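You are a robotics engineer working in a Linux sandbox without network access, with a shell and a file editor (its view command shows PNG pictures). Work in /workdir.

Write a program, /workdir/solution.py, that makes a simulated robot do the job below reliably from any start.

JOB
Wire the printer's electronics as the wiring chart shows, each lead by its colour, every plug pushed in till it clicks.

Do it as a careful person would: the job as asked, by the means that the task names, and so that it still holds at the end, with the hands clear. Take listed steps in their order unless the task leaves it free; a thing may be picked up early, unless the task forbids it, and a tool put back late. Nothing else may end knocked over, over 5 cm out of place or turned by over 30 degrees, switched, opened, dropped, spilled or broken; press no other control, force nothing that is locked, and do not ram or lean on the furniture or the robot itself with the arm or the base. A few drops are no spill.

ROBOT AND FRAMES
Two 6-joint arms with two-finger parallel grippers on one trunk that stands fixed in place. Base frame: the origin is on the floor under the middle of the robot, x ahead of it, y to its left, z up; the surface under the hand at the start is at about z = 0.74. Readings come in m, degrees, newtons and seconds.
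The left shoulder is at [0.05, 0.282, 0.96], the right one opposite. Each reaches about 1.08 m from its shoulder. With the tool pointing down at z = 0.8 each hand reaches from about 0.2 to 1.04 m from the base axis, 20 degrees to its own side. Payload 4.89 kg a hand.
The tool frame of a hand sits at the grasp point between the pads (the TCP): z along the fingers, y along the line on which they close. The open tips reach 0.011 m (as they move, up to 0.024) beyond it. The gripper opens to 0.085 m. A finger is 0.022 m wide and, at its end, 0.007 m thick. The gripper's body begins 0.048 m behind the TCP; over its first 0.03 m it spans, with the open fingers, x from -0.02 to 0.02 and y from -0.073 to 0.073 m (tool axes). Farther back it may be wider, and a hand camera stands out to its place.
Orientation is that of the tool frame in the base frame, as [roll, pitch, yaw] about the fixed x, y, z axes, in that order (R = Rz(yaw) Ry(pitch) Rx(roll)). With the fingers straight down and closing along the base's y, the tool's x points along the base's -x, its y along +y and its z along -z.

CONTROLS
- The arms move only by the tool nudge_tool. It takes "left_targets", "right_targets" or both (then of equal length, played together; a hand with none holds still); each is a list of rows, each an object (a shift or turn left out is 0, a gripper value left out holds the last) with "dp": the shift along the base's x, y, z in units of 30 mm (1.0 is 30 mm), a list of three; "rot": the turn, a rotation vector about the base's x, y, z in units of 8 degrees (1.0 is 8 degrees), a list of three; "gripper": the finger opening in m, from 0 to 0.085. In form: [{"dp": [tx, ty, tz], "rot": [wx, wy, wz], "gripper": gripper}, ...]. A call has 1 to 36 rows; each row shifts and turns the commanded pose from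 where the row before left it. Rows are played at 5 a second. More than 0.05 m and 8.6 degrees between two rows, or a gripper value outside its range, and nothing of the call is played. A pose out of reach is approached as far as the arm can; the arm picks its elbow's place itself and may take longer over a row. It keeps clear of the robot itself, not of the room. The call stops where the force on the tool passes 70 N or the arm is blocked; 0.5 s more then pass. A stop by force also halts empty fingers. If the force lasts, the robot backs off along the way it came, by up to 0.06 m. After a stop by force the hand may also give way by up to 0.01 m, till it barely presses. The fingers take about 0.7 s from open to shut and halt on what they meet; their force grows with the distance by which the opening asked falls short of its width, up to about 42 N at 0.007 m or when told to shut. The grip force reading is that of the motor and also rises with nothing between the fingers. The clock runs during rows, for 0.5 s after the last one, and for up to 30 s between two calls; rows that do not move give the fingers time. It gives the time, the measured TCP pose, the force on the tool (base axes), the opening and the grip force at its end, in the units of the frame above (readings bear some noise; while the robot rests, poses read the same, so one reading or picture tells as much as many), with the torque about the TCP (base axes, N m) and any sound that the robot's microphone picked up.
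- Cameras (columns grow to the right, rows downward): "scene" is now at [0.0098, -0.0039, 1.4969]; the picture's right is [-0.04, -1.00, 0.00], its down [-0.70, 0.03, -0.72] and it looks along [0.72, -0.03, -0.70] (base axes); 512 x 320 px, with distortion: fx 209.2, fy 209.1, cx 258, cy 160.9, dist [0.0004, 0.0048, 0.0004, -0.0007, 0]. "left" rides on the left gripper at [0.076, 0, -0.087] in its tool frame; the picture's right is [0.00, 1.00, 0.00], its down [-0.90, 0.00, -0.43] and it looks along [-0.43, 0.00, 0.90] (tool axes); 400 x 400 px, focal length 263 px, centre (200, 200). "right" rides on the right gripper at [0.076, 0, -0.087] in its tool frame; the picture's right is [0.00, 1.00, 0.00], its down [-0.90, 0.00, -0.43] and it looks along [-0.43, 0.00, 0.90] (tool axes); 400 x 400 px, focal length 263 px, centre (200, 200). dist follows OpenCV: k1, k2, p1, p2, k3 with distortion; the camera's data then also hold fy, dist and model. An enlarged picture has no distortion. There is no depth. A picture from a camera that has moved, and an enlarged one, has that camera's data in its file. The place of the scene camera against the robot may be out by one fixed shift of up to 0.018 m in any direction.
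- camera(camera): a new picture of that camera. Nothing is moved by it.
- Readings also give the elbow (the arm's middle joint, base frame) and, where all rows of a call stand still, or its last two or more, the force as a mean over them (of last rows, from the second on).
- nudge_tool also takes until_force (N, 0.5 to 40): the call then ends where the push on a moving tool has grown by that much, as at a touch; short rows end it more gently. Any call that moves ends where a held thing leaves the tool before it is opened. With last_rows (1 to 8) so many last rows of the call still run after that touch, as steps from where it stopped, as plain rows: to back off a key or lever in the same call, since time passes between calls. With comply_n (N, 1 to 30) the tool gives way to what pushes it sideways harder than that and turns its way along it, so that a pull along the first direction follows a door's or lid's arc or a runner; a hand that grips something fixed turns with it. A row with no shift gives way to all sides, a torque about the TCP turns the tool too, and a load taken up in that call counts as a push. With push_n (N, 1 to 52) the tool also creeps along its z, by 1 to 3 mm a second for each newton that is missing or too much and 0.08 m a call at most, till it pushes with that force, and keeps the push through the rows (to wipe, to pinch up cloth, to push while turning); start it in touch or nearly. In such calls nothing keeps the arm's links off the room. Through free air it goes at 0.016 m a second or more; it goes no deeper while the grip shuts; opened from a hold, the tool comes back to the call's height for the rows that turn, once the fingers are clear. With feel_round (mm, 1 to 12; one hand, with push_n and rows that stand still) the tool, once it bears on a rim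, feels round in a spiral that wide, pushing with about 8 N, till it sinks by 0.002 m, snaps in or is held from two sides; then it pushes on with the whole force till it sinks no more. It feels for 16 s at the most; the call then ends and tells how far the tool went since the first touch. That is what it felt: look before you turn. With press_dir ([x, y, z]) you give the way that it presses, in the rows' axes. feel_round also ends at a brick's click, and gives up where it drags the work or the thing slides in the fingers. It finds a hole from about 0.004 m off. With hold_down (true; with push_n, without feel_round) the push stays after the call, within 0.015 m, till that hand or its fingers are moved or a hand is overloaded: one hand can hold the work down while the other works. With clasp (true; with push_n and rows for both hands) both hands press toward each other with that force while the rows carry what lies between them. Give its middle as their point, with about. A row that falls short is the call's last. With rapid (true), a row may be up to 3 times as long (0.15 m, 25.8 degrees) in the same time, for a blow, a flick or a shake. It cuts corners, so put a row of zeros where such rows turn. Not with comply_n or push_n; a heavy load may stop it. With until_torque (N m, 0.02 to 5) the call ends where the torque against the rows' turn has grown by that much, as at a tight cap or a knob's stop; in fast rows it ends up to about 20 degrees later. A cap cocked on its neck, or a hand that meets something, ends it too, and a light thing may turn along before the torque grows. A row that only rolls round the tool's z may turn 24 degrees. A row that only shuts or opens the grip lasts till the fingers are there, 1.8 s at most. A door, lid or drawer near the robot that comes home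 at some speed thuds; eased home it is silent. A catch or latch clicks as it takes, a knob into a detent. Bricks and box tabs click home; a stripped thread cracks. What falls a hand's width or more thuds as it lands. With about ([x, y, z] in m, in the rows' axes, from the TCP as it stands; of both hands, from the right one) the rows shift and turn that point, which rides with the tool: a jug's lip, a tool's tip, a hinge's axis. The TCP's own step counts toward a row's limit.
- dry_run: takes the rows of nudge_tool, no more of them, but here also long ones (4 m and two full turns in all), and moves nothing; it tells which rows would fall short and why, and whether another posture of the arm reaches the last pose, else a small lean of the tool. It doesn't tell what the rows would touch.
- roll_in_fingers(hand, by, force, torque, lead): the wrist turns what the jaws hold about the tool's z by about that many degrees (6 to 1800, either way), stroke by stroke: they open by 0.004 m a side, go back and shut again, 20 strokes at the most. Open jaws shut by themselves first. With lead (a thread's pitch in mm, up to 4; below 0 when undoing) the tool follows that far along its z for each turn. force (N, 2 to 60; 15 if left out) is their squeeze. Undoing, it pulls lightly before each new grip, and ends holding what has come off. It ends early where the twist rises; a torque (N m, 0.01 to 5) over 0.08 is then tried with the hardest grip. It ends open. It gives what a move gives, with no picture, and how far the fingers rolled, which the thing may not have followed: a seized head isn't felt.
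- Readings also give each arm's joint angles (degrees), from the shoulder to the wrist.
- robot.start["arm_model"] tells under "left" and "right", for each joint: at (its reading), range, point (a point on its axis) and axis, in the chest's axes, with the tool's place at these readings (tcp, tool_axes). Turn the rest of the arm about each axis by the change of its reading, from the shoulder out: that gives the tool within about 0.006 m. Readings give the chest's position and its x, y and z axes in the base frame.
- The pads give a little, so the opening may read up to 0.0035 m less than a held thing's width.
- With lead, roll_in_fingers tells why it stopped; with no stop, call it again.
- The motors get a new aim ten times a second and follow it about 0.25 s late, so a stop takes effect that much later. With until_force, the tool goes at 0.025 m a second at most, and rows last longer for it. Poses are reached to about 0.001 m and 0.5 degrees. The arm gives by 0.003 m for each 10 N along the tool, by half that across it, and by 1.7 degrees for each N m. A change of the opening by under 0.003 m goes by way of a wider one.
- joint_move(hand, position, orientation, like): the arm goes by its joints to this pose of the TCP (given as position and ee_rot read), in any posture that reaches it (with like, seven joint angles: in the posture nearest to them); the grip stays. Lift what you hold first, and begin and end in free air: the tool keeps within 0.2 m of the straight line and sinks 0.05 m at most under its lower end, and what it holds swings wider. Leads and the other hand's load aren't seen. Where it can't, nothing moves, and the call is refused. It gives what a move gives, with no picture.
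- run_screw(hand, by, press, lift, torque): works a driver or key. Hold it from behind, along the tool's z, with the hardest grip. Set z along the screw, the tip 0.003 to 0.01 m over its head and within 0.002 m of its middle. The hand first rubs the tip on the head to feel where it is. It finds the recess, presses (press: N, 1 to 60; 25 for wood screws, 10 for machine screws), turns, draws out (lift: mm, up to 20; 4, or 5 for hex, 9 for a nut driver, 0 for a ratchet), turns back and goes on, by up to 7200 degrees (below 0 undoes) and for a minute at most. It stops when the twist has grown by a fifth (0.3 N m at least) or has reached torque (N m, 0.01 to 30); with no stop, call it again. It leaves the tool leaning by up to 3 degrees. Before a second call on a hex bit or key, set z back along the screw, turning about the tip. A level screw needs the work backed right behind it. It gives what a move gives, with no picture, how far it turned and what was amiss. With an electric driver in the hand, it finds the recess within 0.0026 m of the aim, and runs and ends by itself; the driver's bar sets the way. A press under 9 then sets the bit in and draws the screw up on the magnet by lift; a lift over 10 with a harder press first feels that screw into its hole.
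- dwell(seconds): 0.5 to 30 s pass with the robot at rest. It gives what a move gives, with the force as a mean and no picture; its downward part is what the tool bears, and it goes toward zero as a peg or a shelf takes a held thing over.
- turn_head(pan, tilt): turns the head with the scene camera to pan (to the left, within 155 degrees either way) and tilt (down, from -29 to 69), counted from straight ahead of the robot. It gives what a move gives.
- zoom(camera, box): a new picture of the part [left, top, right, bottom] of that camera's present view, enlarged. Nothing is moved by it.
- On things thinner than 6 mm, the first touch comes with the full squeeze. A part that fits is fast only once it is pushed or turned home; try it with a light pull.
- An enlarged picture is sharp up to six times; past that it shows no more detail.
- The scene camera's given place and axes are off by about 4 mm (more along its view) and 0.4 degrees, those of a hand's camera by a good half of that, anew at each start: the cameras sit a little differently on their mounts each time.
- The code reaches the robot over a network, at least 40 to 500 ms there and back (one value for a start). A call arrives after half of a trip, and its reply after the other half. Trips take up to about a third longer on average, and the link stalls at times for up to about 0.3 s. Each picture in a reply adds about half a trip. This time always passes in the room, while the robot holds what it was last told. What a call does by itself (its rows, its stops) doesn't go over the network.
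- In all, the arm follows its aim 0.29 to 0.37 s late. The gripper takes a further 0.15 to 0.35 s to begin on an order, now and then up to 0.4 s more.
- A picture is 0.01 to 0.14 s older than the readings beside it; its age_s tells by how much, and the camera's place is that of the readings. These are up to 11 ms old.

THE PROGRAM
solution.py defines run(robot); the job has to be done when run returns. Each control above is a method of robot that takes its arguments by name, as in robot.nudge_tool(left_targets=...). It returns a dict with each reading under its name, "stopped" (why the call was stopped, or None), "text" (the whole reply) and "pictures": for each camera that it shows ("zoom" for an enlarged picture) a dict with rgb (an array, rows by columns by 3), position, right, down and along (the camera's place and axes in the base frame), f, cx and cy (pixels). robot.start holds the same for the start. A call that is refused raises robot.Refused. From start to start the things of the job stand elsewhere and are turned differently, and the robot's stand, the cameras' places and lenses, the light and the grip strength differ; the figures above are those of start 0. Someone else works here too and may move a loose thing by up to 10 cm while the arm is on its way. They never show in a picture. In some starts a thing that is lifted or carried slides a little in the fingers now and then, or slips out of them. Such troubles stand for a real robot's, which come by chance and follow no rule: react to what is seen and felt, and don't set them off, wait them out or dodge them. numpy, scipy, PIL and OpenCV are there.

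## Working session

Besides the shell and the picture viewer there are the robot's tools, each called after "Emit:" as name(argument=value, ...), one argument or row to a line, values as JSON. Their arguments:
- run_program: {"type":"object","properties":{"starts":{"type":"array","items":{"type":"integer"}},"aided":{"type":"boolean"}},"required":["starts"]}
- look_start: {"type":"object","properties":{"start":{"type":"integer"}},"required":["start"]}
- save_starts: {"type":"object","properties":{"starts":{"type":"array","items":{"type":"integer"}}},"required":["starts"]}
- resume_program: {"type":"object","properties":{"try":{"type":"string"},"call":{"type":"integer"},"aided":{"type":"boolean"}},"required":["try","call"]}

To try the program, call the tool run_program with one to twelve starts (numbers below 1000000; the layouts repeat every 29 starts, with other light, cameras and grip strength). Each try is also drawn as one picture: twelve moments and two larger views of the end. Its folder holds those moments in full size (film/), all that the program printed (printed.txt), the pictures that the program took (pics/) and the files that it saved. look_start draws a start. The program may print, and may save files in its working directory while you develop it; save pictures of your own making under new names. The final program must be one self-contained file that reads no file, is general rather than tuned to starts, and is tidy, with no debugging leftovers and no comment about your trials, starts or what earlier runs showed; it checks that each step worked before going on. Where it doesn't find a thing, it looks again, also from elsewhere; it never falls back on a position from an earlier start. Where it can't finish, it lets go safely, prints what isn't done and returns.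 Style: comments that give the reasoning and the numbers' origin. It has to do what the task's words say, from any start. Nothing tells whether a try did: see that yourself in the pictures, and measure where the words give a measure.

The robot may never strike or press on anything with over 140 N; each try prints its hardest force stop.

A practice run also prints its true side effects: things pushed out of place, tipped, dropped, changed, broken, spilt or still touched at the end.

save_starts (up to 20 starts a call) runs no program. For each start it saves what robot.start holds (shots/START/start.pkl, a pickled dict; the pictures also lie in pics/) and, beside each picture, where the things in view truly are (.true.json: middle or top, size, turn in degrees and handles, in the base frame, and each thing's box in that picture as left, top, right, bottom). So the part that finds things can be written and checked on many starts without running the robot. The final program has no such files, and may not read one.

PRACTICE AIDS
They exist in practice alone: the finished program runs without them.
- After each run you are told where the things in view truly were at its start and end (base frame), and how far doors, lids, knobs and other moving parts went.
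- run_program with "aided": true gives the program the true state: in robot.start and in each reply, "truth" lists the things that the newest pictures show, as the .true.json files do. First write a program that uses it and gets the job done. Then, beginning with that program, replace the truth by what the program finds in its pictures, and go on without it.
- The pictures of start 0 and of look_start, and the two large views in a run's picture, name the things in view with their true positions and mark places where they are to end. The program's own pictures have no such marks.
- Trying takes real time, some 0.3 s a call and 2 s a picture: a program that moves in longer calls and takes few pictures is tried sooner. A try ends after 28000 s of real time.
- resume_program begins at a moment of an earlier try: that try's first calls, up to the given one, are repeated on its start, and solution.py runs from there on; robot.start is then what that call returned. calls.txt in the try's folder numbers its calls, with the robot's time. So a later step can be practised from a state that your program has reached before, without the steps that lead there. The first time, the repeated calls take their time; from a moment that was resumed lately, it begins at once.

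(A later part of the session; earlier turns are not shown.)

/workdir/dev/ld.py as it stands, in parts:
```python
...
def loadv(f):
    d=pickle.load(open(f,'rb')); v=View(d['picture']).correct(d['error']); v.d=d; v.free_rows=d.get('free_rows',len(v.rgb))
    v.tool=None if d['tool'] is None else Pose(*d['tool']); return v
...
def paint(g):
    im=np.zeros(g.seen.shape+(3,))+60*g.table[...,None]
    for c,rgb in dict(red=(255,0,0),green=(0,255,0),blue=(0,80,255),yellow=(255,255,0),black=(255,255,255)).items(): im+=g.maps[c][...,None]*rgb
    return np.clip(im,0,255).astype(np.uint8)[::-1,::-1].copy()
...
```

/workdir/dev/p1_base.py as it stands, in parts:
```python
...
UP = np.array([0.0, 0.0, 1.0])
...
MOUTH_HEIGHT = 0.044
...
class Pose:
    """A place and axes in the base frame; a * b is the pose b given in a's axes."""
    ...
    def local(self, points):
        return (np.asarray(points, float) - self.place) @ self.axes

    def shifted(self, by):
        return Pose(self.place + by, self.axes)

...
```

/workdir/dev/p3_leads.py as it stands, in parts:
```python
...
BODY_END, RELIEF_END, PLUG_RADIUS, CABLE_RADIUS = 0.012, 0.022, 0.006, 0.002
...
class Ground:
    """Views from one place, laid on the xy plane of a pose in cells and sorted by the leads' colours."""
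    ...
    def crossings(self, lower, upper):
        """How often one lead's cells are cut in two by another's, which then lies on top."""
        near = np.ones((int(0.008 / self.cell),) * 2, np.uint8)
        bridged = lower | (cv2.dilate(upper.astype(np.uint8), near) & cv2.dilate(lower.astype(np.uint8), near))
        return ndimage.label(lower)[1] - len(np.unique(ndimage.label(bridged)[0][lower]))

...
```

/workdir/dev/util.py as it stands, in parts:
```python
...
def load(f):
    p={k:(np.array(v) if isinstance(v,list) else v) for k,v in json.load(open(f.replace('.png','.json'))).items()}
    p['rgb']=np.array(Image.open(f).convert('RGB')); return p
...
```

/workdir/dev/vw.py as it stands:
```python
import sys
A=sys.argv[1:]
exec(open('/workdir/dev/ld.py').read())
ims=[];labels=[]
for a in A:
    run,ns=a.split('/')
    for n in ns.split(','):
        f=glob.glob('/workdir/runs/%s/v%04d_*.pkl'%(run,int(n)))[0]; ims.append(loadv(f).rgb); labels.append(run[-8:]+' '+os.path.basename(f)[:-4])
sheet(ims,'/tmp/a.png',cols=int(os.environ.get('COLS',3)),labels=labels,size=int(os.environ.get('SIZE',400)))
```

```bash
cd /workdir/dev; for d in ../runs/01[2-7]_*; do [ $d = ../runs/014_start2 ] && continue; awk -v d=$d '/^  held/{h=$0} /^  edge/{e=$3} /^  pushed/{ if (h!~/t(8[789]|9[0123]) / || $0!~/True/) print substr(d,9), substr(h,13,38), e, $0} /^  felt/{print "     ",$0}' $d/log.txt; done | cut -c1-140; cat seq.py
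```

```text
012_start0     pushed -0.5 [-11.5  -0.2   0.3] ['snap']
012_start0     pushed 1.8 [-13.8  -0.    0. ] ['snap']
012_start0     pushed -0.7 [-11.3  -0.1  -0.3] ['snap']
012_start0     pushed -0.8 [-11.2   0.4   0. ] ['snap']
012_start0     pushed 12.4 [-24.4  -0.6  -1.3] []
        felt 2.6 [-14.5  -0.2  -0.4] ['snap']
012_start0     pushed -0.2 [-11.8   0.1   0.5] ['snap']
012_start0     pushed 0.0 [-12.    0.    0.2] ['snap']
012_start0     pushed 0.0 [-12.    0.2   0.4] ['snap']
012_start0     pushed 2.0 [-14.   -0.    0.4] ['snap']
012_start0     pushed 1.8 [-13.8  -0.2  -1.2] ['snap']
012_start5     pushed 0.3 [-12.3  -0.3   0.2] ['snap']
012_start5     pushed -1.3 [-10.7   0.    0.7] ['snap']
012_start5     pushed 0.9 [-12.9   0.3   0.2] ['snap']
012_start5     pushed 2.4 [-14.4   0.2   0.1] ['snap']
012_start5     pushed 0.9 [-12.9  -0.4   0.4] ['snap']
012_start5     pushed 0.7 [-12.7  -0.1   0.2] ['snap']
012_start5     pushed 1.5 [-13.5  -0.4  -1.1] ['snap']
012_start5     pushed 0.7 [-12.7   0.    0.2] ['snap']
012_start5     pushed 1.4 [-13.4  -0.2   0.3] ['snap']
012_start5     pushed 3.9 [-15.9  -0.2  -2.3] []
        felt -0.5 [-11.5   0.   -2.8] ['snap']
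012_start7     pushed 4.7 [-16.7  -0.2  -1.6] []
        felt 0.1 [-11.9   0.3   1.5] ['snap']
012_start7     pushed 0.4 [-12.4   0.3   0.1] ['snap']
012_start7     pushed 0.5 [-12.5  -0.1  -0.2] ['snap']
012_start7     pushed 7.8 [-19.8   0.1  -2.3] []
        felt 3.8 [-15.8   1.7   3.7] []
012_start7     pushed 9.3 [-21.3  -0.6  -0.3] []
        felt -1.5 [-10.4  -0.2  -0.8] ['snap']
012_start7     pushed 0.4 [-12.4   0.1  -0. ] ['snap']
012_start7     pushed -0.1 [-11.9   0.2   0.1] ['snap']
012_start7     pushed -0.0 [-12.   -0.2   0.1] ['snap']
012_start7     pushed 3.4 [-15.4   0.3  -1.6] ['snap']
012_start7     pushed 1.9 [-13.9  -0.1  -1. ] ['snap']
012_start7     pushed 7.3 [-19.3   1.1   0.8] []
        felt 3.6 [-15.5   0.5   7.1] []
012_start7     pushed 7.8 [-19.8   0.4  -1.3] []
        felt 3.9 [-15.9   0.7   6.2] []
013_start0 ['[-0.1  0.5  0.5] y0 t86 z[0.796, 0.8 0.4   pushed [0.1 0.5 0.4] True
013_start0 ['[-0.5 -0.   1.4] y0 t86 z[0.798, 0.8 0.6   pushed [ 1.2  0.1 -0.2] True
013_start3 ['[-0.9 -0.1  1. ] y0 t83 z[0.816, 0.8 0.6   pushed [0.7 0.7 0.8] True
013_start3 ['[-3.2 -0.   1.7] y0 t86 z[0.799, 0.8 -0.4   pushed [ 2.7 -0.  -0.6] True
013_start5 ['[-0.6  0.3  1.8] y0 t84 z[0.796, 0.8 0.6   pushed [ 0.2 -0.4  0.4] True
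013_start7 ['[ 0.6  0.2 -0.4] y0 t95 z[0.796, 0.8 -0.8   pushed [ 0.1  0.1 -0.4] True
013_start7 ['[-0.1 -0.8  0.2] y0 t86 z[0.796, 0.8 0.6   pushed [0.7 0.6 0.4] True
014_start1 ['[-5.3  0.1  6.4] y-1 t65 z[0.795, 0. -0.4   pushed [ 0.7 -0.   1.9] False
        felt [-0.0006 -0.0003 0.0037 | 0.2 -1.8 -3.3] False
014_start1 ['[-4.4 -0.   5.8] y0 t66 z[0.816, 0.8 -2.4   pushed [-1.8  0.2 -0.1] False
        felt [0.0018 0.0003 0.0054 | -0.2 -8.7 -0.2] False
014_start1 ['[-4.4  0.1  6.3] y-1 t64 z[0.796, 0. -0.2   pushed [-1.1  0.5  2. ] False
        felt [-0.0008 -0.0002 0.0050 | 0.0 -1.3 -0.7] False
014_start19 ['[-1.  -0.2  0.2] y0 t86 z[0.797, 0.8 0.6   pushed [ 0.5 -0.5  0.4] True
014_start4 ['[ 1.4 -0.  -0. ] y0 t95 z[0.798, 0.8 -0.2   pushed [-0.2  0.4 -0.6] True
014_start6 ['[ 0.1 -0.3 -0.7] y0 t94 z[0.797, 0.8 -0.6   pushed [ 0.2  0.  -0.7] True
014_start6 ['[-0.2 -0.1  0.9] y0 t86 z[0.798, 0.8 0.2   pushed [ 0.8 -0.3  0.5] True
014_start6 ['[-0.7 -0.2  1.9] y-1 t84 z[0.818, 0. 1.2   pushed [ 0.5 -0.   0.5] True
014_start8 ['[-17.   -0.3   1.5] y1 t85 z[0.818,  -2.0   pushed [ 3.8 -0.2 -0.1] False
        felt [0.0038 -0.0115 0.0056 | 0.7 -0.4 -0.4] False
014_start8 ['[-0.8  0.3  5.6] y0 t63 z[0.794, 0.8 -0.4   pushed [-4.8 -0.1  0.4] False
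        felt [-0.0024 -0.0011 0.0057 | 1.6 -9.0 0.4] False
016_start2 ['[ 0.7 -0.1 -1.3] y0 t98 z[0.794, 0.8 -0.8   pushed [-0.7  0.2 -0.7] True
016_start2 ['[-0.2  0.3  0.1] y0 t86 z[0.797, 0.8 -0.2   pushed [0.2 0.1 1.1] True
017_start12 ['[-0.  -0.4  1. ] y0 t86 z[0.815, 0.8 0.4   pushed [-0.2  0.   0.2] True
# usage: seq.py RUNDIR OUT [first last]  -- top-down mosaics of the surveys
import sys,os
RD=os.path.abspath(sys.argv[1]); out=os.path.abspath(sys.argv[2])
exec(open('/workdir/dev/ld.py').read())
fs=sorted(glob.glob(RD+'/v*_survey.pkl'))
s=pickle.load(open(sorted(glob.glob(RD+'/s0*.pkl'))[0],'rb')); board=Pose(*s['board']); table=board.shifted(-MOUTH_HEIGHT*UP)
ims=[];labels=[]
cell=float(os.environ.get('CELL',0.0016))
lo,hi=(int(sys.argv[3]),int(sys.argv[4])) if len(sys.argv)>3 else (0,9999)
for a,b in zip(fs[::2],fs[1::2]):
    n=int(os.path.basename(b)[1:5])
    if not lo<=n<=hi: continue
    im=None
    size=(int(0.8/cell),int(0.42/cell))
    for f in (a,b):
        v=loadv(f)
        o=table.at([0.06,0.42,0.003])
        fl=v.flatten(o,-table.axes[:,1]*cell,-table.axes[:,0]*cell,size)
        m=v.flatten(o,-table.axes[:,1]*cell,-table.axes[:,0]*cell,size,np.ones(v.rgb.shape[:2],np.float32))>0.99
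        if im is None: im=fl
        else: im[m]=fl[m]
    ims.append(im); labels.append(n)
sheet(ims,out,cols=int(os.environ.get('COLS',3)),labels=labels)
```

```bash
cd /workdir/dev; sed -i 's/size=(int(0.8\/cell),int(0.42\/cell))/size=(int(1.1\/cell),int(0.6\/cell))/; s/o=table.at(\[0.06,0.42,0.003\])/o=table.at([0.06,0.57,0.003])/' seq.py; CELL=0.0022 COLS=3 python3 seq.py ../runs/017_start18 /tmp/a.png 0 250; grep "^STEP" ../runs/017_start18/log.txt | head -3 | cut -c1-250
```

```text
STEP #26 clear green left 20 cost 0.46 thing [-0.0931 -0.0241 0.0061 | -76.5 0.0 0.0] goal [-0.3800 -0.0800 0.0641 | -90.0 0.0 0.0] over [-0.3800 0.2850 0.4301 | -90.0 0.0 0.0] cpu 1.5
STEP #44 clear blue left 0 cost 1.18 thing [-0.0524 0.1398 0.0061 | -124.4 0.0 0.0] goal [-0.2600 0.0400 0.0641 | -90.0 0.0 0.0] over [-0.2600 0.4050 0.4301 | -90.0 0.0 0.0] cpu 2.1
STEP #61 insert red right 20 cost 1.51 thing [-0.0824 -0.1238 0.0061 | 90.9 0.0 0.0] goal X over [-0.3224 -0.1874 0.4301 | 45.0 0.0 0.0] cpu 1.7
```

View /tmp/a.png

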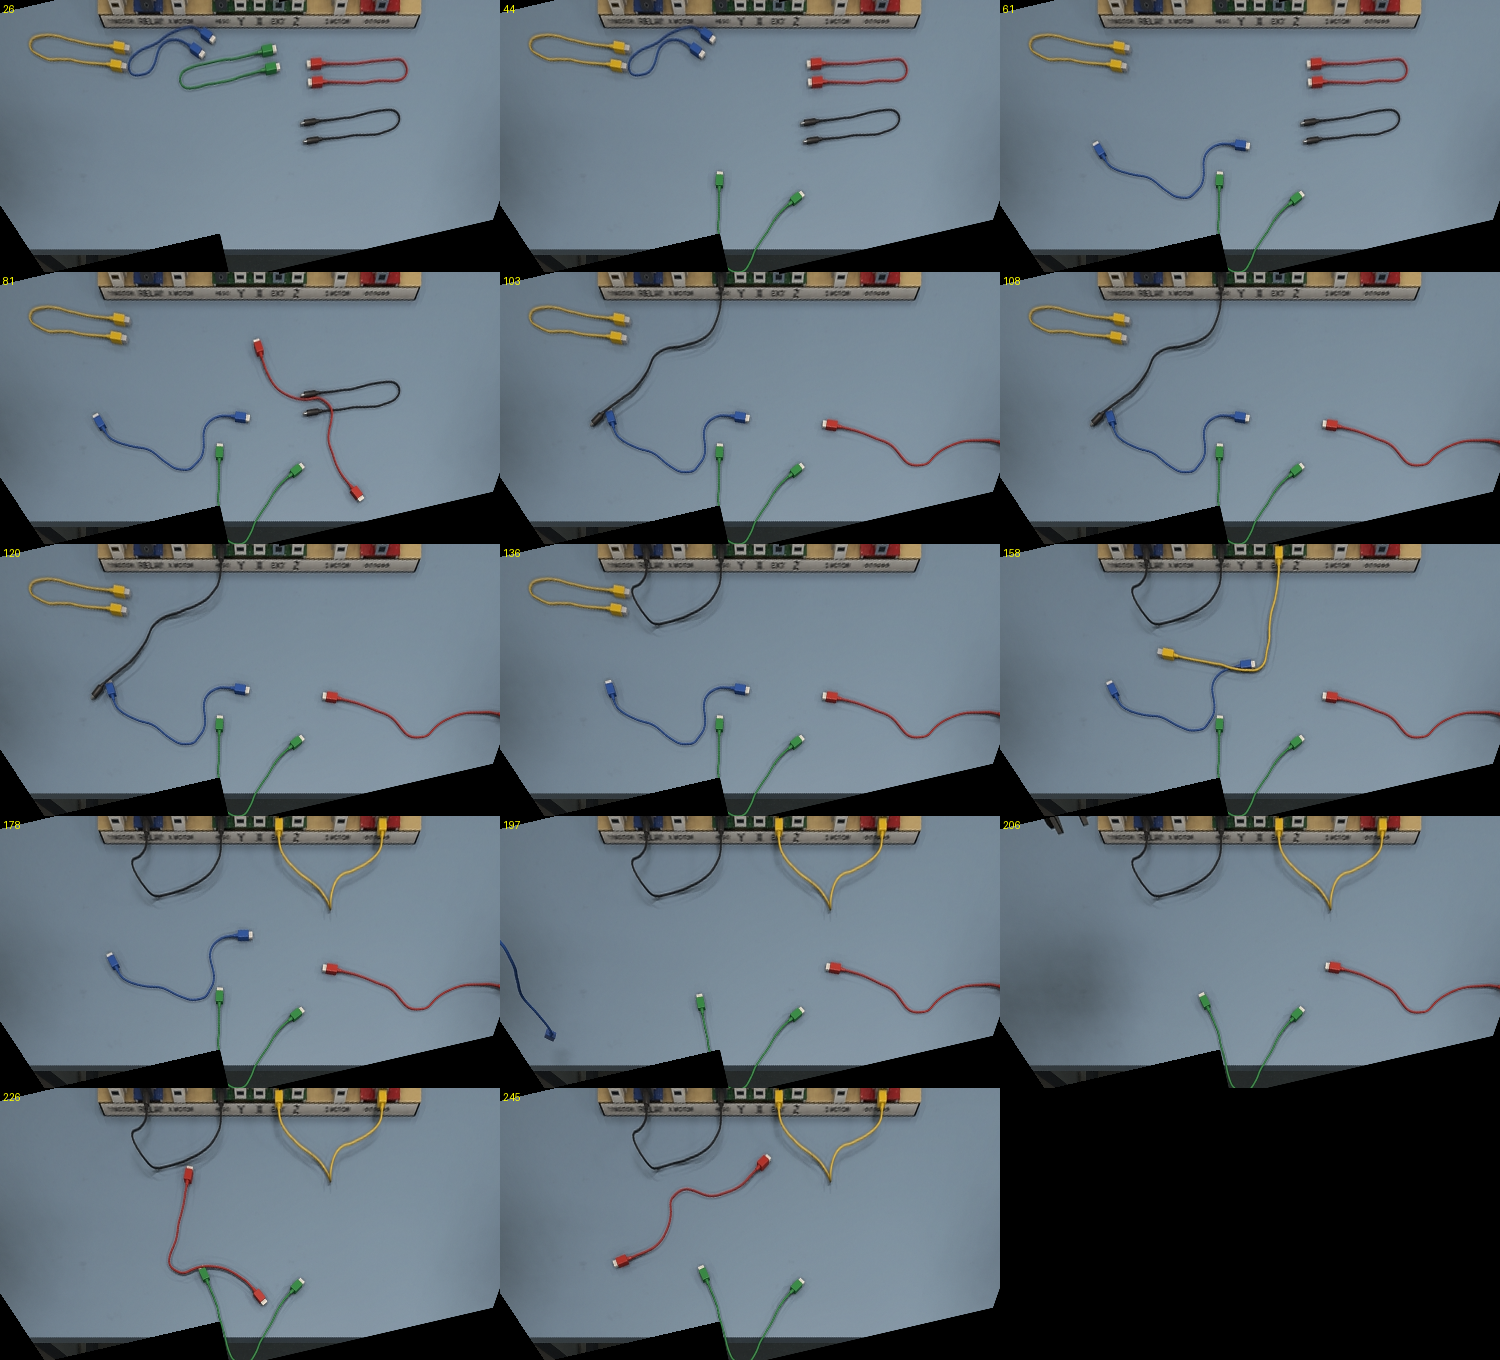

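```bash
cd /workdir/dev; sed -n '/STEP #26/,/STEP #44/p' ../runs/017_start18/log.txt | cut -c1-230 | grep -v "fits\|picture"; grep -B4 "STEP #81" ../runs/017_start18/log.txt | cut -c1-250;  sed -n '/STEP #81/,/RESULT/p' ../runs/017_start18/log.txt | cut -c1-230 | grep -v "fits\|picture" | sed -n 7,12p; ls ../runs/017_start18/film; sed -n 30,46p ../runs/017_start18/calls.txt | cut -c1-150
```

```text
STEP #26 clear green left 20 cost 0.46 thing [-0.0931 -0.0241 0.0061 | -76.5 0.0 0.0] goal [-0.3800 -0.0800 0.0641 | -90.0 0.0 0.0] over [-0.3800 0.2850 0.4301 | -90.0 0.0 0.0] cpu 1.5
   #27 t=47.7 left 16 [0.8601 0.0330 0.8296 | -76.7 19.7 0.1] F [0.2 0.  1. ] open 0.0236  
   #29 t=50.2 left 3 [0.7749 0.0156 0.8194 | -76.6 20.3 0.1] F [-0.1  0.2  0. ] open 0.0236  
  seen [-0.0002 0.0000 0.0000 | -2.3 0.0 0.0] [('green', 1.04, 1.0, 0), ('green', 1.07, 1.0, 0)] TRUE ['[1.  0.4 0. ] y0 t90 z[0.74, 0.752]']
   #31 t=53.9 left 3 [0.7794 0.0176 0.7812 | -78.8 19.7 0.0] F [-1.6 -0.4  0.8] open 0.0236  
   #32 t=55.9 left 6 [0.7797 0.0167 0.7701 | -78.8 20.2 0.0] F [0.2 0.3 0.1] open 0.0236 {'until_force': 5} 
   #33 t=57.1 left 2 [0.7797 0.0167 0.7702 | -78.8 20.2 0.0] F [-0.6 -0.3  0. ] open 0.0236  
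   #34 t=58.8 left 3 [0.7797 0.0167 0.7702 | -78.8 20.2 0.0] F [0.1 0.2 0. ] open 0.016  
  gripped [0.7816 0.0060 0.7460 | -78.8 0.0 0.0] 0.016 above 0.0028
   #35 t=62.8 left 16 [0.7528 0.0574 1.1879 | -0.0 40.3 -0.3] F [-0.1  0.  -0.4] open 0.016  
   #36 t=70.8 left 48 [0.4919 0.1095 0.9762 | -90.0 19.9 0.2] F [-0.7  0.5  0.2] open 0.016  
   #37 t=73.9 left 48 [0.4930 -0.0433 0.8268 | -89.9 19.9 0.2] F [ 1.2 -0.3 -0.3] open 0.016  
   #38 t=75.1 left 2 [0.4952 -0.0394 0.8280 | -90.0 20.4 0.3] F [-0.6  0.5  0.4] open 0.016  
   #39 t=76.7 left 4 [0.4947 -0.0387 0.7843 | -89.8 20.4 -0.3] F [-0.5 -0.2  0. ] open 0.016  
   #40 t=78.8 left 7 [0.4953 -0.0375 0.7706 | -90.4 19.8 -0.0] F [-0.1 -0.7  0.7] open 0.016 {'until_force': 3} ["stopped in row 7 (left hand): the force on the tool changed by as much as was asked; the commanded pose now lies on 
   #41 t=80.4 left 3 [0.4953 -0.0375 0.7707 | -90.4 19.8 -0.0] F [ 0.5 -0.1  0. ] open 0.0239  
RESULT clear green done
   #42 t=84.3 left 16 [0.4582 0.3566 1.1976 | -0.1 -0.2 0.0] F [-0.3 -0.2 -0.3] open 0.0235  
  agenda [(0.15, 'blue', 'clear'), (0.7, 'black', 'clear'), (0.7, 'red', 'clear'), (0.75, 'yellow', 'clear')] []
  plugs blue [([-0.0524 0.1398 0.0061 | -124.4 0.0 0.0], 1, 0.0), ([-0.0197 0.1165 0.0061 | -123.7 0.0 0.0], 0, 0.0)]
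STEP #44 clear blue left 0 cost 1.18 thing [-0.0524 0.1398 0.0061 | -124.4 0.0 0.0] goal [-0.2600 0.0400 0.0641 | -90.0 0.0 0.0] over [-0.2600 0.4050 0.4301 | -90.0 0.0 0.0] cpu 2.1
STEP #264 insert green left 20 cost 0.78 thing [-0.1118 0.3174 0.0061 | 8.5 0.0 0.0] goal Y MOTOR over [-0.3645 0.1675 0.4301 | 30.0 0.0 0.0] cpu 2.0
   #265 t=641.1 left 12 [0.7434 0.4303 0.8324 | 8.5 19.8 -0.2] F [ 1.  -0.2  0. ] open 0.0238  
   #267 t=643.2 left 3 [0.7539 0.3429 0.8232 | 8.6 20.2 -0.0] F [-0.5  0.3 -0.2] open 0.0238  
  seen [0.0005 -0.0004 0.0000 | -1.2 0.0 0.0] [('green', 1.06, 1.0, 0)] TRUE ['[0.7 0.2 0. ] y1 t89 z[0.74, 0.752]']
   #269 t=646.6 left 4 [0.7530 0.3444 0.7799 | 7.3 20.0 0.1] F [-0.7  0.3 -0.4] open 0.0238  
   #270 t=648.5 left 6 [0.7528 0.3453 0.7671 | 7.3 20.0 0.1] F [-0.3  0.2 -0.8] open 0.0238 {'until_force': 5} 
   #271 t=650.3 left 3 [0.7528 0.3452 0.7673 | 7.3 20.0 0.1] F [-0.1 -0.5  0.1] open 0.016  
  gripped [0.7633 0.3468 0.7460 | 7.3 0.0 0.0] 0.016 above -0.0002
   #272 t=668.2 left 16 [0.6952 0.3397 1.1861 | 0.0 39.7 0.1] F [ 0.1  0.1 -0.9] open 0.016 {'until_force': 4} 
   #273 t=676.2 left 39 [0.7122 0.3183 0.8569 | 3.1 20.4 -0.6] F [ 0.1  0.3 -0.2] open 0.016  
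   #274 t=677.6 left 39 [0.7293 0.3308 0.8241 | 0.1 20.3 -0.3] F [0.2 0.1 0.3] open 0.016  
  held TRUE ['[0.9 0.3 0.1] y0 t89 z[0.797, 0.809]']
  edge green -0.4 1.0
   #276 t=680.0 left 7 [0.8321 0.3307 0.8046 | -0.0 19.9 0.1] F [-0.4  1.5 -0.4] open 0.016  
   #277 t=681.2 left 2 [0.8403 0.3302 0.8058 | -0.0 19.8 0.2] F [ 0.7 -0.3 -0.1] open 0.016  
   #278 t=682.1 left 1 [0.8415 0.3296 0.8059 | 0.2 19.9 -0.4] F [-0.7 -0.6  0.3] open 0.016  
   #279 t=683.1 left 1 [0.8415 0.3296 0.8060 | 0.2 19.9 -0.4] F [0.1 0.  0. ] open 0.016  
   #280 t=684.1 left 1 [0.8413 0.3296 0.8049 | 0.0 20.3 0.3] F [ 0.6 -0.7  0.2] open 0.016  
  before [-10.5  -0.1  -0.3]
   #281 t=686.7 left 9 [0.8519 0.3293 0.8054 | 0.0 19.9 0.5] F [-0.8  1.  -0.7] open 0.016 {'until_force': 18} ['heard: snap', "stopped in row 9 (left hand): the force on the tool changed by as much as was asked; the commanded pos
  pushed [-0.  -0.4  0.2] True
   #282 t=688.4 left 3 [0.8522 0.3284 0.8051 | -0.4 20.4 0.2] F [ 0.3 -0.6  0.3] open 0.024  
RESULT insert green done
   #283 t=692.2 left 15 [0.4584 0.3576 1.2005 | 0.2 -0.2 -0.2] F [-0.1 -0.7 -0.6] open 0.024  
  agenda [(-3.0, 'green', 'in'), (0.0, 'blue', 'in'), (0.0, 'red', 'in'), (2.3, 'red', 'clear')] []
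  plugs green [([-0.3372 0.1961 0.0061 | -109.6 0.0 0.0], 4, 0.0)]
STEP #285 insert green left 20 cost 0.29 thing [-0.3372 0.1961 0.0061 | -109.6 0.0 0.0] goal Y over [] cpu 1.0
   #286 t=697.5 left 15 [0.6168 0.2103 0.8329 | -109.6 20.0 0.1] F [-0.2  0.5 -0.3] open 0.024  
   #288 t=699.6 left 3 [0.5387 0.2360 0.8229 | -109.5 20.0 0.2] F [ 0.5 -1.3  0.9] open 0.024  
  seen [-0.0006 -0.0008 0.0014 | 3.0 -8.3 -1.4] [('green', 1.01, 1.0, 0)] TRUE ['[0.6 0.  0.5] y1 t82 z[0.739, 0.757]']
   #290 t=703.1 left 3 [0.5423 0.2319 0.7839 | -106.2 11.9 -1.6] F [-0.2  0.3 -0.3] open 0.024  
   #291 t=705.0 left 6 [0.5394 0.2335 0.7693 | -106.3 11.7 -1.2] F [ 0.8 -0.6 -0.4] open 0.024 {'until_force': 5} 
   #292 t=706.8 left 3 [0.5393 0.2335 0.7694 | -106.3 11.7 -1.2] F [-0.1  0.6  0.4] open 0.016  
  gripped [0.5369 0.2267 0.7474 | -106.6 -8.3 -1.4] 0.016 above -0.0007
   #293 t=720.9 left 17 [0.7293 0.1469 0.8261 | 0.2 20.0 -0.1] F [0.4 0.  0. ] open 0.016 {'until_force': 4} 
  held TRUE ['[0.4 0.1 0.6] y0 t90 z[0.8, 0.812]']
  edge green -0.2 1.0
   #295 t=723.7 left 9 [0.8321 0.0697 0.8031 | -0.2 19.9 0.0] F [-0.2 -0.8  0.2] open 0.016  
   #296 t=724.9 left 2 [0.8418 0.0708 0.8038 | 0.3 19.9 0.0] F [-0.6 -0.6  0.3] open 0.016  
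   #297 t=725.8 left 1 [0.8409 0.0695 0.8046 | -0.3 19.9 0.0] F [-0.8  1.  -0.2] open 0.016  
  before [-11.5  -0.4  -0.1]
   #298 t=728.5 left 9 [0.8527 0.0697 0.8046 | -0.2 19.4 0.3] F [-1.9  0.2 -0.8] open 0.016 {'until_force': 18} ['heard: snap', "stopped in row 9 (left hand): the force on the tool changed by as much as was asked; the commanded po
  pushed [ 0.2 -0.1 -0.1] True
   #299 t=730.2 left 3 [0.8534 0.0700 0.8046 | -0.1 20.0 -0.1] F [ 0.9  0.5 -1.3] open 0.0239  
RESULT insert green done
   #300 t=734.4 left 17 [0.4570 0.3606 1.1992 | -0.1 0.1 -0.0] F [-0.1 -0.6 -1. ] open 0.0239  
  agenda [(0.0, 'blue', 'in'), (0.0, 'red', 'in'), (2.3, 'red', 'clear'), (4.3, 'blue', 'clear')] []
  plugs blue []
  plugs blue []
  plugs red [([-0.2739 0.2866 0.0061 | 132.2 0.0 0.0], 4, 0.0), ([-0.1074 -0.0115 0.0061 | -74.3 0.0 0.0], 8, 0.0)]
STEP #302 insert red left 20 cost 0.39 thing [-0.1074 -0.0115 0.0061 | -74.3 0.0 0.0] goal X over [-0.3224 0.1874 0.4301 | -45.0 0.0 0.0] cpu 2.8
   #303 t=741.5 left 15 [0.8463 0.0490 0.8357 | -74.1 19.8 -0.0] F [-0.3 -0.1  0. ] open 0.0239  
   #305 t=743.7 left 3 [0.7636 0.0304 0.8226 | -74.6 20.0 0.2] F [ 0.  -0.3  0.5] open 0.0239  
  seen [-0.0002 -0.0010 0.0003 | 1.8 -4.2 -0.6] [('red', 1.03, 1.0, 0)] TRUE ['[0.1 0.  0.7] y0 t85 z[0.739, 0.755]']
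   #307 t=747.3 left 4 [0.7642 0.0239 0.7817 | -72.1 15.9 -0.8] F [ 0.2 -0.3  0.1] open 0.0239  
   #308 t=749.2 left 6 [0.7636 0.0260 0.7665 | -72.2 15.9 -0.4] F [0.5 0.1 0.4] open 0.0239 {'until_force': 5} 
   #309 t=751.2 left 3 [0.7636 0.0260 0.7666 | -72.2 15.9 -0.3] F [0.7 0.  0.2] open 0.0159  
  gripped [0.7662 0.0182 0.7463 | -72.5 -4.2 -0.6] 0.0159 above -0.0018
   #310 t=769.1 left 16 [0.7376 0.0647 1.1854 | -0.1 39.8 -0.0] F [-0.4  0.4 -0.4] open 0.0159 {'until_force': 4} 
   #311 t=777.1 left 39 [0.7162 0.0489 0.8531 | -4.6 20.5 0.1] F [-0.5 -0.6  0.5] open 0.0159  
   #312 t=778.4 left 39 [0.7307 0.0320 0.8237 | -0.2 20.3 0.1] F [0.8 0.3 0.1] open 0.0159  
   #313 t=780.7 left 7 [0.8317 0.0285 0.8028 | 0.4 20.2 -0.3] F [ 0.3 -0.3  0. ] open 0.0159  
   #314 t=782.1 left 3 [0.8417 0.0309 0.8041 | -0.2 20.2 0.2] F [ 0.   0.4 -0.1] open 0.0159  
   #315 t=783.0 left 1 [0.8418 0.0296 0.8040 | -0.2 20.2 0.2] F [ 0.1 -0.2  0.6] open 0.0159  
  before [-11.1  -0.2   0.4]
   #316 t=785.7 left 9 [0.8536 0.0299 0.8027 | -0.2 19.5 -0.0] F [-1.1  0.1 -0.2] open 0.0159 {'until_force': 18} ['heard: snap', "stopped in row 9 (left hand): the force on the tool changed by as much as was asked; the commanded 
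  pushed [ 0.5  0.  -1. ] True
   #317 t=787.5 left 3 [0.8543 0.0305 0.8029 | 0.3 20.0 0.1] F [-0.8  0.2 -0.4] open 0.0238  
RESULT insert red done
   #318 t=791.6 left 17 [0.4576 0.3549 1.2004 | -0.0 0.1 -0.3] F [-0.1 -0.1  0.2] open 0.0238  
  agenda [(-3.0, 'red', 'in'), (0.0, 'blue', 'in')] []
  plugs blue []
  plugs red [([-0.3140 0.1578 0.0061 | 116.5 0.0 0.0], 8, 0.0)]
STEP #320 insert red left 20 cost 0.26 thing [-0.3140 0.1578 0.0061 | 116.5 0.0 0.0] goal X MOTOR over [] cpu 1.3
   #321 t=797.5 left 16 [0.4972 0.1483 0.8318 | 116.3 19.8 0.4] F [-0.3  0.5  0.5] open 0.0238  
   #323 t=799.6 left 3 [0.5618 0.1769 0.8222 | 116.4 20.1 -0.2] F [-0.3  0.3  0.7] open 0.0238  
  seen [0.0007 0.0001 0.0016 | 6.9 9.1 -2.1] [('red', 1.04, 1.0, 0)] TRUE ['[-0.4 -0.   0.6] y-179 t100 z[0.738, 0.757]']
   #325 t=803.0 left 4 [0.5683 0.1724 0.7810 | 124.6 29.0 -2.6] F [-0.3 -0.4 -0.1] open 0.0238  
   #326 t=804.9 left 6 [0.5668 0.1765 0.7704 | 123.8 29.1 -2.0] F [-0.3 -0.7 -0.7] open 0.0238 {'until_force': 5} 
   #327 t=806.1 left 2 [0.5680 0.1769 0.7713 | 123.9 29.1 -2.0] F [0.3 0.6 0.3] open 0.0238  
   #328 t=808.1 left 3 [0.5680 0.1768 0.7712 | 123.8 29.1 -2.0] F [0.  0.2 0.2] open 0.0166  
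  gripped [0.5602 0.1882 0.7476 | 123.4 9.1 -2.1] 0.0166 above 0.0024
   #329 t=820.3 left 18 [0.7292 0.1504 0.8290 | 0.1 20.1 -0.3] F [-0.2 -0.1 -0.7] open 0.016 {'until_force': 4} 
   #330 t=822.6 left 8 [0.8333 0.1983 0.8098 | -0.1 19.9 0.3] F [-0.4 -0.7  0.2] open 0.016  
   #331 t=823.8 left 2 [0.8417 0.2004 0.8099 | 0.1 20.0 -0.3] F [ 0.2  0.4 -0.5] open 0.016  
   #332 t=824.8 left 1 [0.8419 0.1993 0.8089 | -0.1 19.9 0.3] F [-1.1 -0.2  0.2] open 0.016  
   #333 t=825.7 left 1 [0.8419 0.1993 0.8091 | -0.1 19.9 0.3] F [ 0.3 -0.3 -0.1] open 0.016  
   #334 t=826.7 left 1 [0.8418 0.2005 0.8090 | 0.1 20.1 -0.3] F [-0.4 -0.5 -0.6] open 0.016  
   #335 t=827.7 left 1 [0.8408 0.2000 0.8090 | 0.1 20.1 -0.3] F [-0.2  0.   0.1] open 0.016  
  before [-11.8   0.   -0.3]
   #336 t=830.4 left 9 [0.8527 0.2000 0.8093 | 0.0 19.2 -0.1] F [-0.5  0.  -1.6] open 0.016 {'until_force': 18} ['heard: snap', "stopped in row 9 (left hand): the force on the tool changed by as much as was asked; the commanded po
  pushed [-0.3  0.1 -0.2] True
   #337 t=832.2 left 3 [0.8535 0.2011 0.8103 | 0.2 19.9 0.1] F [-0.3  0.6  0.3] open 0.0237  
RESULT insert red done
   #338 t=835.9 left 15 [0.4605 0.3559 1.2006 | -0.0 0.1 0.0] F [ 0.1  0.2 -0.3] open 0.0237  
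  agenda [(0.0, 'blue', 'in')] []
  plugs blue []
   #341 t=839.9 left 9 [0.6564 0.1315 1.0359 | 0.3 14.5 -0.1] F [-0.4  0.4 -0.1] open 0.0237  
   #343 t=843.0 left 10 [0.4586 0.3604 1.2026 | -0.3 0.1 -0.1] F [ 0.2  0.2 -1.1] open 0.0237  
  agenda [(0.0, 'blue', 'in')] []
  plugs blue []
   #344 t=847.0 right 12 [0.6583 -0.0699 1.0366 | 0.2 14.6 -0.1] F [ 0.4  0.3 -0.9] open 0.0241  
   #346 t=850.7 right 13 [0.4571 -0.4625 1.2043 | 0.0 0.0 0.3] F [-0.1  0.1 -0.7] open 0.0241  
  agenda [(0.0, 'blue', 'in')] []
  plugs blue []
   #347 t=853.6 left 7 [0.6617 0.3828 1.0391 | -0.0 14.5 -0.2] F [-0.4  0.  -0.2] open 0.0237  
   #349 t=856.3 left 8 [0.4602 0.3572 1.2001 | 0.0 0.0 0.0] F [ 0.8  0.1 -0.8] open 0.0237  
  agenda [(0.0, 'blue', 'in')] []
  plugs blue []
   #350 t=859.5 right 8 [0.6613 -0.3174 1.0386 | -0.1 14.7 -0.2] F [-0.8 -0.2 -0.9] open 0.0241  
   #352 t=862.4 right 9 [0.4620 -0.4609 1.1971 | 0.0 -0.2 0.3] F [-0.3 -0.1  0.4] open 0.0241  
  agenda [(0.0, 'blue', 'in')] []
  plugs blue []
   #353 t=865.5 left 8 [0.4622 0.1317 1.0345 | -0.1 14.6 0.2] F [-0.3  0.4 -0.8] open 0.0237  
   #355 t=868.3 left 9 [0.4613 0.3581 1.2006 | 0.1 0.1 -0.2] F [-1.6  0.3 -0.9] open 0.0237  
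  agenda [(0.0, 'blue', 'in')] []
  plugs blue []
   #356 t=872.1 right 11 [0.4567 -0.0742 1.0375 | -0.2 14.4 -0.0] F [-1.3 -0.1  0. ] open 0.0241  
   #358 t=875.5 right 12 [0.4623 -0.4590 1.2033 | 0.2 0.2 0.2] F [0.2 0.3 0. ] open 0.0241  
  agenda [(0.0, 'blue', 'in')] []
  plugs blue []
   #359 t=878.1 left 5 [0.4550 0.3776 1.0409 | 0.0 14.4 -0.1] F [ 0.8 -1.1 -0.1] open 0.0237  
   #361 t=880.3 left 6 [0.4619 0.3615 1.1992 | -0.0 0.0 0.1] F [ 0.9  0.  -0.4] open 0.0237  
  agenda [(0.0, 'blue', 'in')] []
  plugs blue []
   #362 t=883.0 right 6 [0.4631 -0.3204 1.0368 | -0.1 14.5 -0.3] F [ 0.   0.2 -0.6] open 0.0241  
   #364 t=885.5 right 7 [0.4533 -0.4594 1.2038 | 0.0 -0.0 0.1] F [-0.7  0.2  0.2] open 0.0241  
  agenda [(0.0, 'blue', 'in')] []
  plugs blue []
   #80 picture scene survey [259, 165, 471, 297] 
   #81 picture scene survey [132, 149, 312, 262] 
  agenda [(-0.02, 'black', 'in'), (-0.02, 'red', 'in'), (0.2, 'black', 'clear'), (0.22, 'red', 'clear')] []
  plugs black [([-0.2506 -0.1163 0.0061 | 97.5 0.0 0.0], 8, 0.0), ([-0.2109 -0.1102 0.0061 | 97.7 0.0 0.0], 8, 2.5)]
STEP #81 insert black left 20 cost 1.38 thing [-0.2506 -0.1163 0.0061 | 97.5 0.0 0.0] goal HEAT over [-0.2036 0.3360 0.4301 | -75.0 0.0 0.0] cpu 1.4
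   #88 t=185.5 left 3 [0.6261 -0.0985 0.7688 | 98.5 20.1 -0.4] F [-0.2  0.5 -0.1] open 0.0119  
  gripped [0.6258 -0.0860 0.7460 | 98.4 0.0 0.0] 0.0119 above 0.0015
   #89 t=189.9 left 18 [0.6090 -0.1398 1.1884 | -0.0 40.0 0.3] F [ 0.7  0.3 -0.9] open 0.0119  
   #90 t=197.8 left 53 [0.6927 0.2892 1.0759 | -62.9 19.9 -0.4] F [0.2 0.1 0.3] open 0.0119  
   #91 t=202.0 left 53 [0.7307 0.1105 0.8270 | 0.0 20.1 -0.4] F [ 0.1  0.7 -0.6] open 0.0119  
  held TRUE ['[ 0.2 -0.3 -0.2] y0 t90 z[0.798, 0.81]']
00_0s.png
01_29s.png
02_63s.png
03_107s.png
04_143s.png
05_190s.png
06_242s.png
07_324s.png
08_410s.png
09_595s.png
10_744s.png
11_886s.png
30 50.4 s zoom
31 53.9 s nudge_tool
32 55.9 s nudge_tool
33 57.1 s nudge_tool
34 58.8 s nudge_tool
35 62.8 s nudge_tool
36 70.8 s nudge_tool
37 73.9 s nudge_tool
38 75.1 s nudge_tool
39 76.7 s nudge_tool
40 78.8 s nudge_tool
41 80.4 s nudge_tool
42 84.3 s nudge_tool
43 84.5 s zoom
44 84.8 s zoom
45 91.2 s nudge_tool
46 91.4 s zoom
```

```bash
cd /workdir/dev; cat > t_cross.py <<'EOF'
import sys
A=sys.argv[1:]
exec(open('/workdir/dev/ld.py').read())
RD='/workdir/runs/'+A[0]; n=int(A[1])
s=pickle.load(open(RD+'/s%04d.pkl'%n,'rb')); board=Pose(*s['board']); table=board.shifted(-MOUTH_HEIGHT*UP)
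views=[loadv(RD+'/v%04d_survey.pkl'%k) for k in (n-1,n)]
g=Ground(views, table.shifted(CABLE_RADIUS * UP), [-0.47, -0.6], [0.03, 0.62], 0.001, table)
im=paint(g); cv2.imwrite('/tmp/a.png',cv2.resize(im[150:450,600:950,::-1],None,fx=3,fy=3,interpolation=cv2.INTER_NEAREST))
print(g.crossings(g.leads['black'],g.leads['red']),g.crossings(g.leads['red'],g.leads['black']))
EOF
python3 t_cross.py 017_start18 81; cat > t_far.py <<'EOF'
import sys
exec(open('/workdir/dev/ld.py').read())
for RD in sorted(sum([glob.glob('/workdir/runs/'+p) for p in sys.argv[1:]],[])):
    S=sorted(glob.glob(RD+'/s0*.pkl'))
    if not S: continue
    board=Pose(*pickle.load(open(S[0],'rb'))['board']); P=[]
    for f in sorted(glob.glob(RD+'/v*_survey.pkl')):
        T=pickle.load(open(f,'rb'))['truth']
        if T: P+=[board.local(t['centre']) for t in (T['things'] if isinstance(T,dict) else T) if t['name'].endswith('plug')]
    P=np.array(P); print(RD[-11:],'x %.2f y %.2f %.2f'%(P[:,0].min(),P[:,1].min(),P[:,1].max()),end=' | ')
EOF
python3 t_far.py '01[3467]_*'
```

```text
0 0
/013_start0 x -0.40 y -0.36 0.38 | /013_start3 x -0.38 y -0.32 0.43 | /013_start5 x -0.40 y -0.25 0.45 | /013_start7 x -0.38 y -0.25 0.44 | /014_start1 x -0.38 y -0.40 0.34 | 014_start14 x -0.39 y -0.40 0.34 | 014_start17 x -0.41 y -0.32 0.30 | 014_start19 x -0.39 y -0.38 0.42 | /014_start2 x -0.47 y -0.24 0.38 | /014_start4 x -0.38 y -0.40 0.42 | /014_start6 x -0.40 y -0.35 0.47 | /014_start8 x -0.39 y -0.29 0.44 | 016_start10 x -0.38 y -0.36 0.30 | 016_start11 x -0.39 y -0.37 0.26 | /016_start2 x -0.40 y -0.40 0.31 | /016_start9 x -0.40 y -0.27 0.36 | /017_start1 x -0.38 y -0.34 0.37 | 017_start11 x -0.39 y -0.25 0.30 | 017_start12 x -0.38 y -0.34 0.37 | 017_start13 x -0.39 y -0.37 0.32 | 017_start15 x -0.40 y -0.37 0.44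 | 017_start16 x -0.40 y -0.35 0.30 | 017_start18 x -0.60 y -0.54 0.40 | 017_start33 x -0.39 y -0.29 0.41 | 
```

View /tmp/a.png

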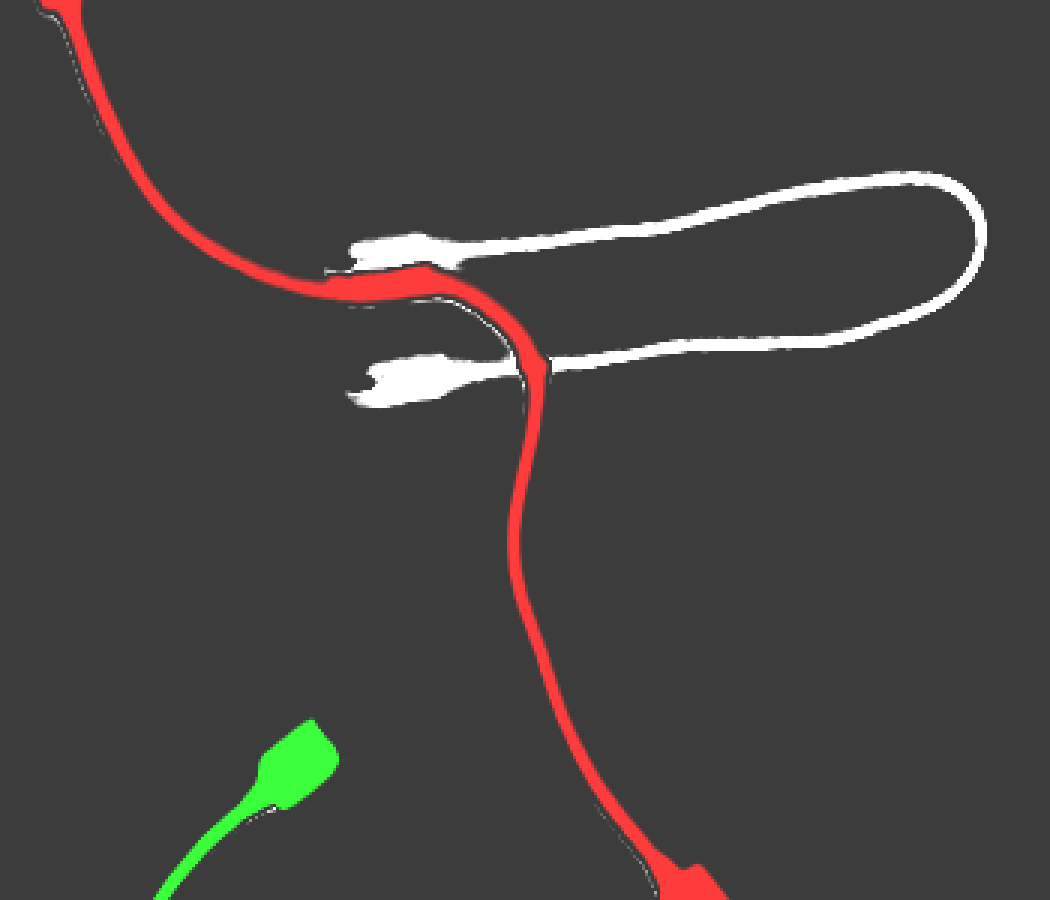

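```bash
cd /workdir/dev; awk '/^STEP #237 /,/^PRESS/' ../runs/017_start1/log.txt | cut -c1-250 | grep -v "fits\|picture"; awk '/^STEP #131 /,/^RESULT/' ../runs/017_start13/log.txt | cut -c1-200;  awk '/^STEP #103 /,/^STEP #120 /' ../runs/017_start18/log.txt | cut -c1-250| grep -v "fits\|picture"; python3 vw.py 017_start1/222,225,227,236,239,241
```

```text
STEP #237 insert red left 30 cost 1.38 thing [-0.1325 0.2374 0.0063 | 128.6 0.0 0.0] goal X over [] cpu 1.4
   #238 t=614.4 left 18 [0.6890 0.1559 0.8308 | 128.7 29.7 -0.1] F [ 1.   0.1 -0.1] open 0.0241  
   #240 t=616.8 left 3 [0.7531 0.2055 0.8227 | 128.5 30.2 0.3] F [ 0.4  0.4 -1.7] open 0.0241  
  seen [0.0015 0.0061 0.0051 | -16.2 -18.1 -16.7] [('red', 0.65, 1.0, 0), ('red', 0.09, 0.72, 0), ('red', 0.17, 0.67, 0)] TRUE ['[ 0.  -0.2  0.6] y5 t71 z[0.737, 0.766]']
   #242 t=622.0 left 5 [0.7270 0.2082 0.7862 | 120.8 10.5 -16.3] F [ 0.2 -0.9  0.2] open 0.0241  
   #243 t=624.1 left 6 [0.7334 0.2063 0.7759 | 120.9 11.0 -16.5] F [-0.5  0.   0.3] open 0.0241 {'until_force': 5} 
   #244 t=626.1 left 3 [0.7335 0.2063 0.7760 | 120.9 11.0 -16.6] F [-0.3 -0.5  0.5] open 0.017  
  gripped [0.7367 0.2147 0.7511 | 112.3 -18.1 -16.7] 0.017 above 0.0011
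   #245 t=632.3 left 22 [0.7416 0.1510 0.8670 | 90.1 30.2 0.6] F [ 1.4  0.8 -1.1] open 0.017 {'until_force': 4} ["stopped in row 10 (left hand): the force on the tool changed by as much as was asked; the commanded pose now lies on the row's line, as 
   #246 t=634.4 left 6 [0.7497 0.2062 0.8253 | 128.9 30.2 -0.3] F [-0.1 -0.1 -0.5] open 0.017  
   #247 t=636.0 left 4 [0.7517 0.2072 0.7824 | 128.9 30.2 -0.3] F [ 0.4  0.3 -0.5] open 0.017  
   #248 t=637.8 left 6 [0.7515 0.2060 0.7747 | 128.2 30.5 0.1] F [0.5 0.  1.7] open 0.017 {'until_force': 3} ["stopped in row 5 (left hand): the force on the tool changed by as much as was asked; the commanded pose now lies on the row's line, as far 
   #249 t=639.7 left 3 [0.7504 0.2060 0.7748 | 128.2 30.5 0.2] F [ 0.3 -0.6  0.4] open 0.0243  
RESULT insert red caught
   #250 t=644.8 left 21 [0.4603 0.3601 1.1998 | 0.0 -0.1 0.1] F [ 0.1 -0.3  0.6] open 0.0243  ['heard: pop']
   #253 t=649.3 left 13 [0.8541 0.2139 0.8722 | 0.1 19.6 0.3] F [0.8 0.  0.4] open 0.0206  
   #254 t=651.0 left 4 [0.8516 0.2154 0.8205 | -0.2 20.1 -0.3] F [-0.3  0.1  0.6] open 0.0206  
   #255 t=653.3 left 7 [0.8533 0.2156 0.8053 | -0.4 20.2 0.3] F [-0.4 -0.1 -0.7] open 0.0206 {'until_force': 3} 
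   #256 t=655.7 left 3 [0.8532 0.2156 0.8052 | -0.4 20.2 0.3] F [-0.3 -0.1  1.3] open 0.0002  
   #257 t=657.6 left 3 [0.8532 0.2156 0.8052 | -0.4 20.2 0.3] F [0.9 0.3 0.1] open 0.0198  
PRESS RELAY False ['thud']
STEP #131 insert black left 20 cost 0.35 thing [-0.3774 0.1786 0.0062 | 150.7 0.0 0.0] goal RELAY over [] cpu 1.1
   #132 t=321.2 left 20 [0.4958 0.2229 0.8330 | 150.5 20.0 0.0] F [ 0.2 -0.8 -0.4] open 0.02  
   #133 picture left pre [239, 72, 400, 233] 
   #134 t=323.2 left 3 [0.4563 0.1539 0.8225 | 150.6 20.0 -0.1] F [ 0.1  0.  -0.1] open 0.02  
   #135 picture left pre [107, 74, 280, 248] 
  fits [([0.4480 0.1590 0.7466 | 151.0 0.5 10.9], 0.869), ([0.4481 0.1590 0.7466 | 151.0 0.6 10.8], 0.868)]
  seen [-0.0005 -0.0003 0.0000 | 0.4 0.0 0.0] [('black', 0.93, 1.0, 0)] TRUE ['[0.2 0.  0. ] y0 t90 z[0.739, 0.753]']
RESULT insert black out of reach
STEP #103 tow black left 0 cost 1.92 thing [-0.0542 0.0986 0.0020 | -22.7 0.0 0.0] goal [-0.1841 0.0236 0.0020 | -22.7 0.0 0.0] over () cpu 2.1
   #104 t=224.4 left 14 [0.8164 0.1300 0.8573 | -22.5 -0.5 0.2] F [-0.2  0.3  0.1] open 0.0125  
  cable [-0.0000 -0.0177 0.0001 | -7.6 0.0 0.0]
RESULT tow black moved
   #106 t=228.2 left 14 [0.4620 0.3642 1.1963 | -0.1 0.1 0.1] F [-0.2  0.3  0.1] open 0.0125  
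  agenda [(-3.0, 'black', 'in'), (-0.01, 'yellow', 'in'), (0.0, 'blue', 'in'), (0.0, 'red', 'in')] []
  plugs black [([0.0093 0.0853 0.0061 | -2.6 0.0 0.0], 0, 0.0)]
STEP #108 tow black left 0 cost 1.94 thing [-0.0681 0.1066 0.0020 | -35.1 0.0 0.0] goal [-0.1432 -0.0233 0.0020 | -35.1 0.0 0.0] over () cpu 2.0
   #109 t=234.2 left 13 [0.8089 0.1371 0.8606 | -34.9 0.1 -0.0] F [ 0.4 -0.6  0.4] open 0.0125  
  cable [-0.0043 -0.0181 0.0001 | -9.4 0.0 0.0]
   #111 t=235.8 left 3 [0.7893 0.1240 0.8552 | -44.2 0.2 0.0] F [ 0.3 -0.2  0.1] open 0.0125  
  cable [0.0001 0.0015 0.0000 | 0.1 0.0 0.0]
   #113 t=237.9 left 5 [0.7903 0.1254 0.7765 | -44.7 0.1 -0.1] F [-0.7  0.6 -0.8] open 0.0125  
   #114 t=239.8 left 6 [0.7936 0.1268 0.7644 | -44.2 -0.4 0.2] F [ 0.7 -0.8  0.7] open 0.0125 {'until_force': 2} ["stopped in row 6 (left hand): the force on the tool changed by as much as was asked; the commanded pose now lies on the row's line, as 
   #115 t=241.6 left 3 [0.7937 0.1268 0.7645 | -44.2 -0.4 0.2] F [ 1.2 -0.2  0.8] open 0.002  
   #116 t=243.9 left 15 [0.7909 0.1231 0.7896 | -44.2 -0.4 0.2] F [ 2.8 -0.4 -0.7] open 0.002 {'until_force': 4} ["stopped in row 3 (left hand): the force on the tool changed by as much as was asked; the commanded pose now lies on the row's line, as 
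   #117 t=245.7 left 3 [0.7903 0.1234 0.7900 | -44.1 -0.4 0.2] F [0.7 0.8 0.5] open 0.0128  
RESULT tow black caught
   #118 t=249.5 left 15 [0.4606 0.3620 1.2012 | -0.1 0.0 0.1] F [-0.2  0.   0.4] open 0.0128  
  agenda [(-3.0, 'black', 'in'), (-0.01, 'yellow', 'in'), (0.0, 'blue', 'in'), (0.0, 'red', 'in')] []
  plugs black [([-0.2664 0.3545 0.0061 | 140.6 0.0 0.0], 4, 0.6)]
STEP #120 insert black left 20 cost 0.88 thing [-0.2664 0.3545 0.0061 | 140.6 0.0 0.0] goal RELAY over [] cpu 1.1
```

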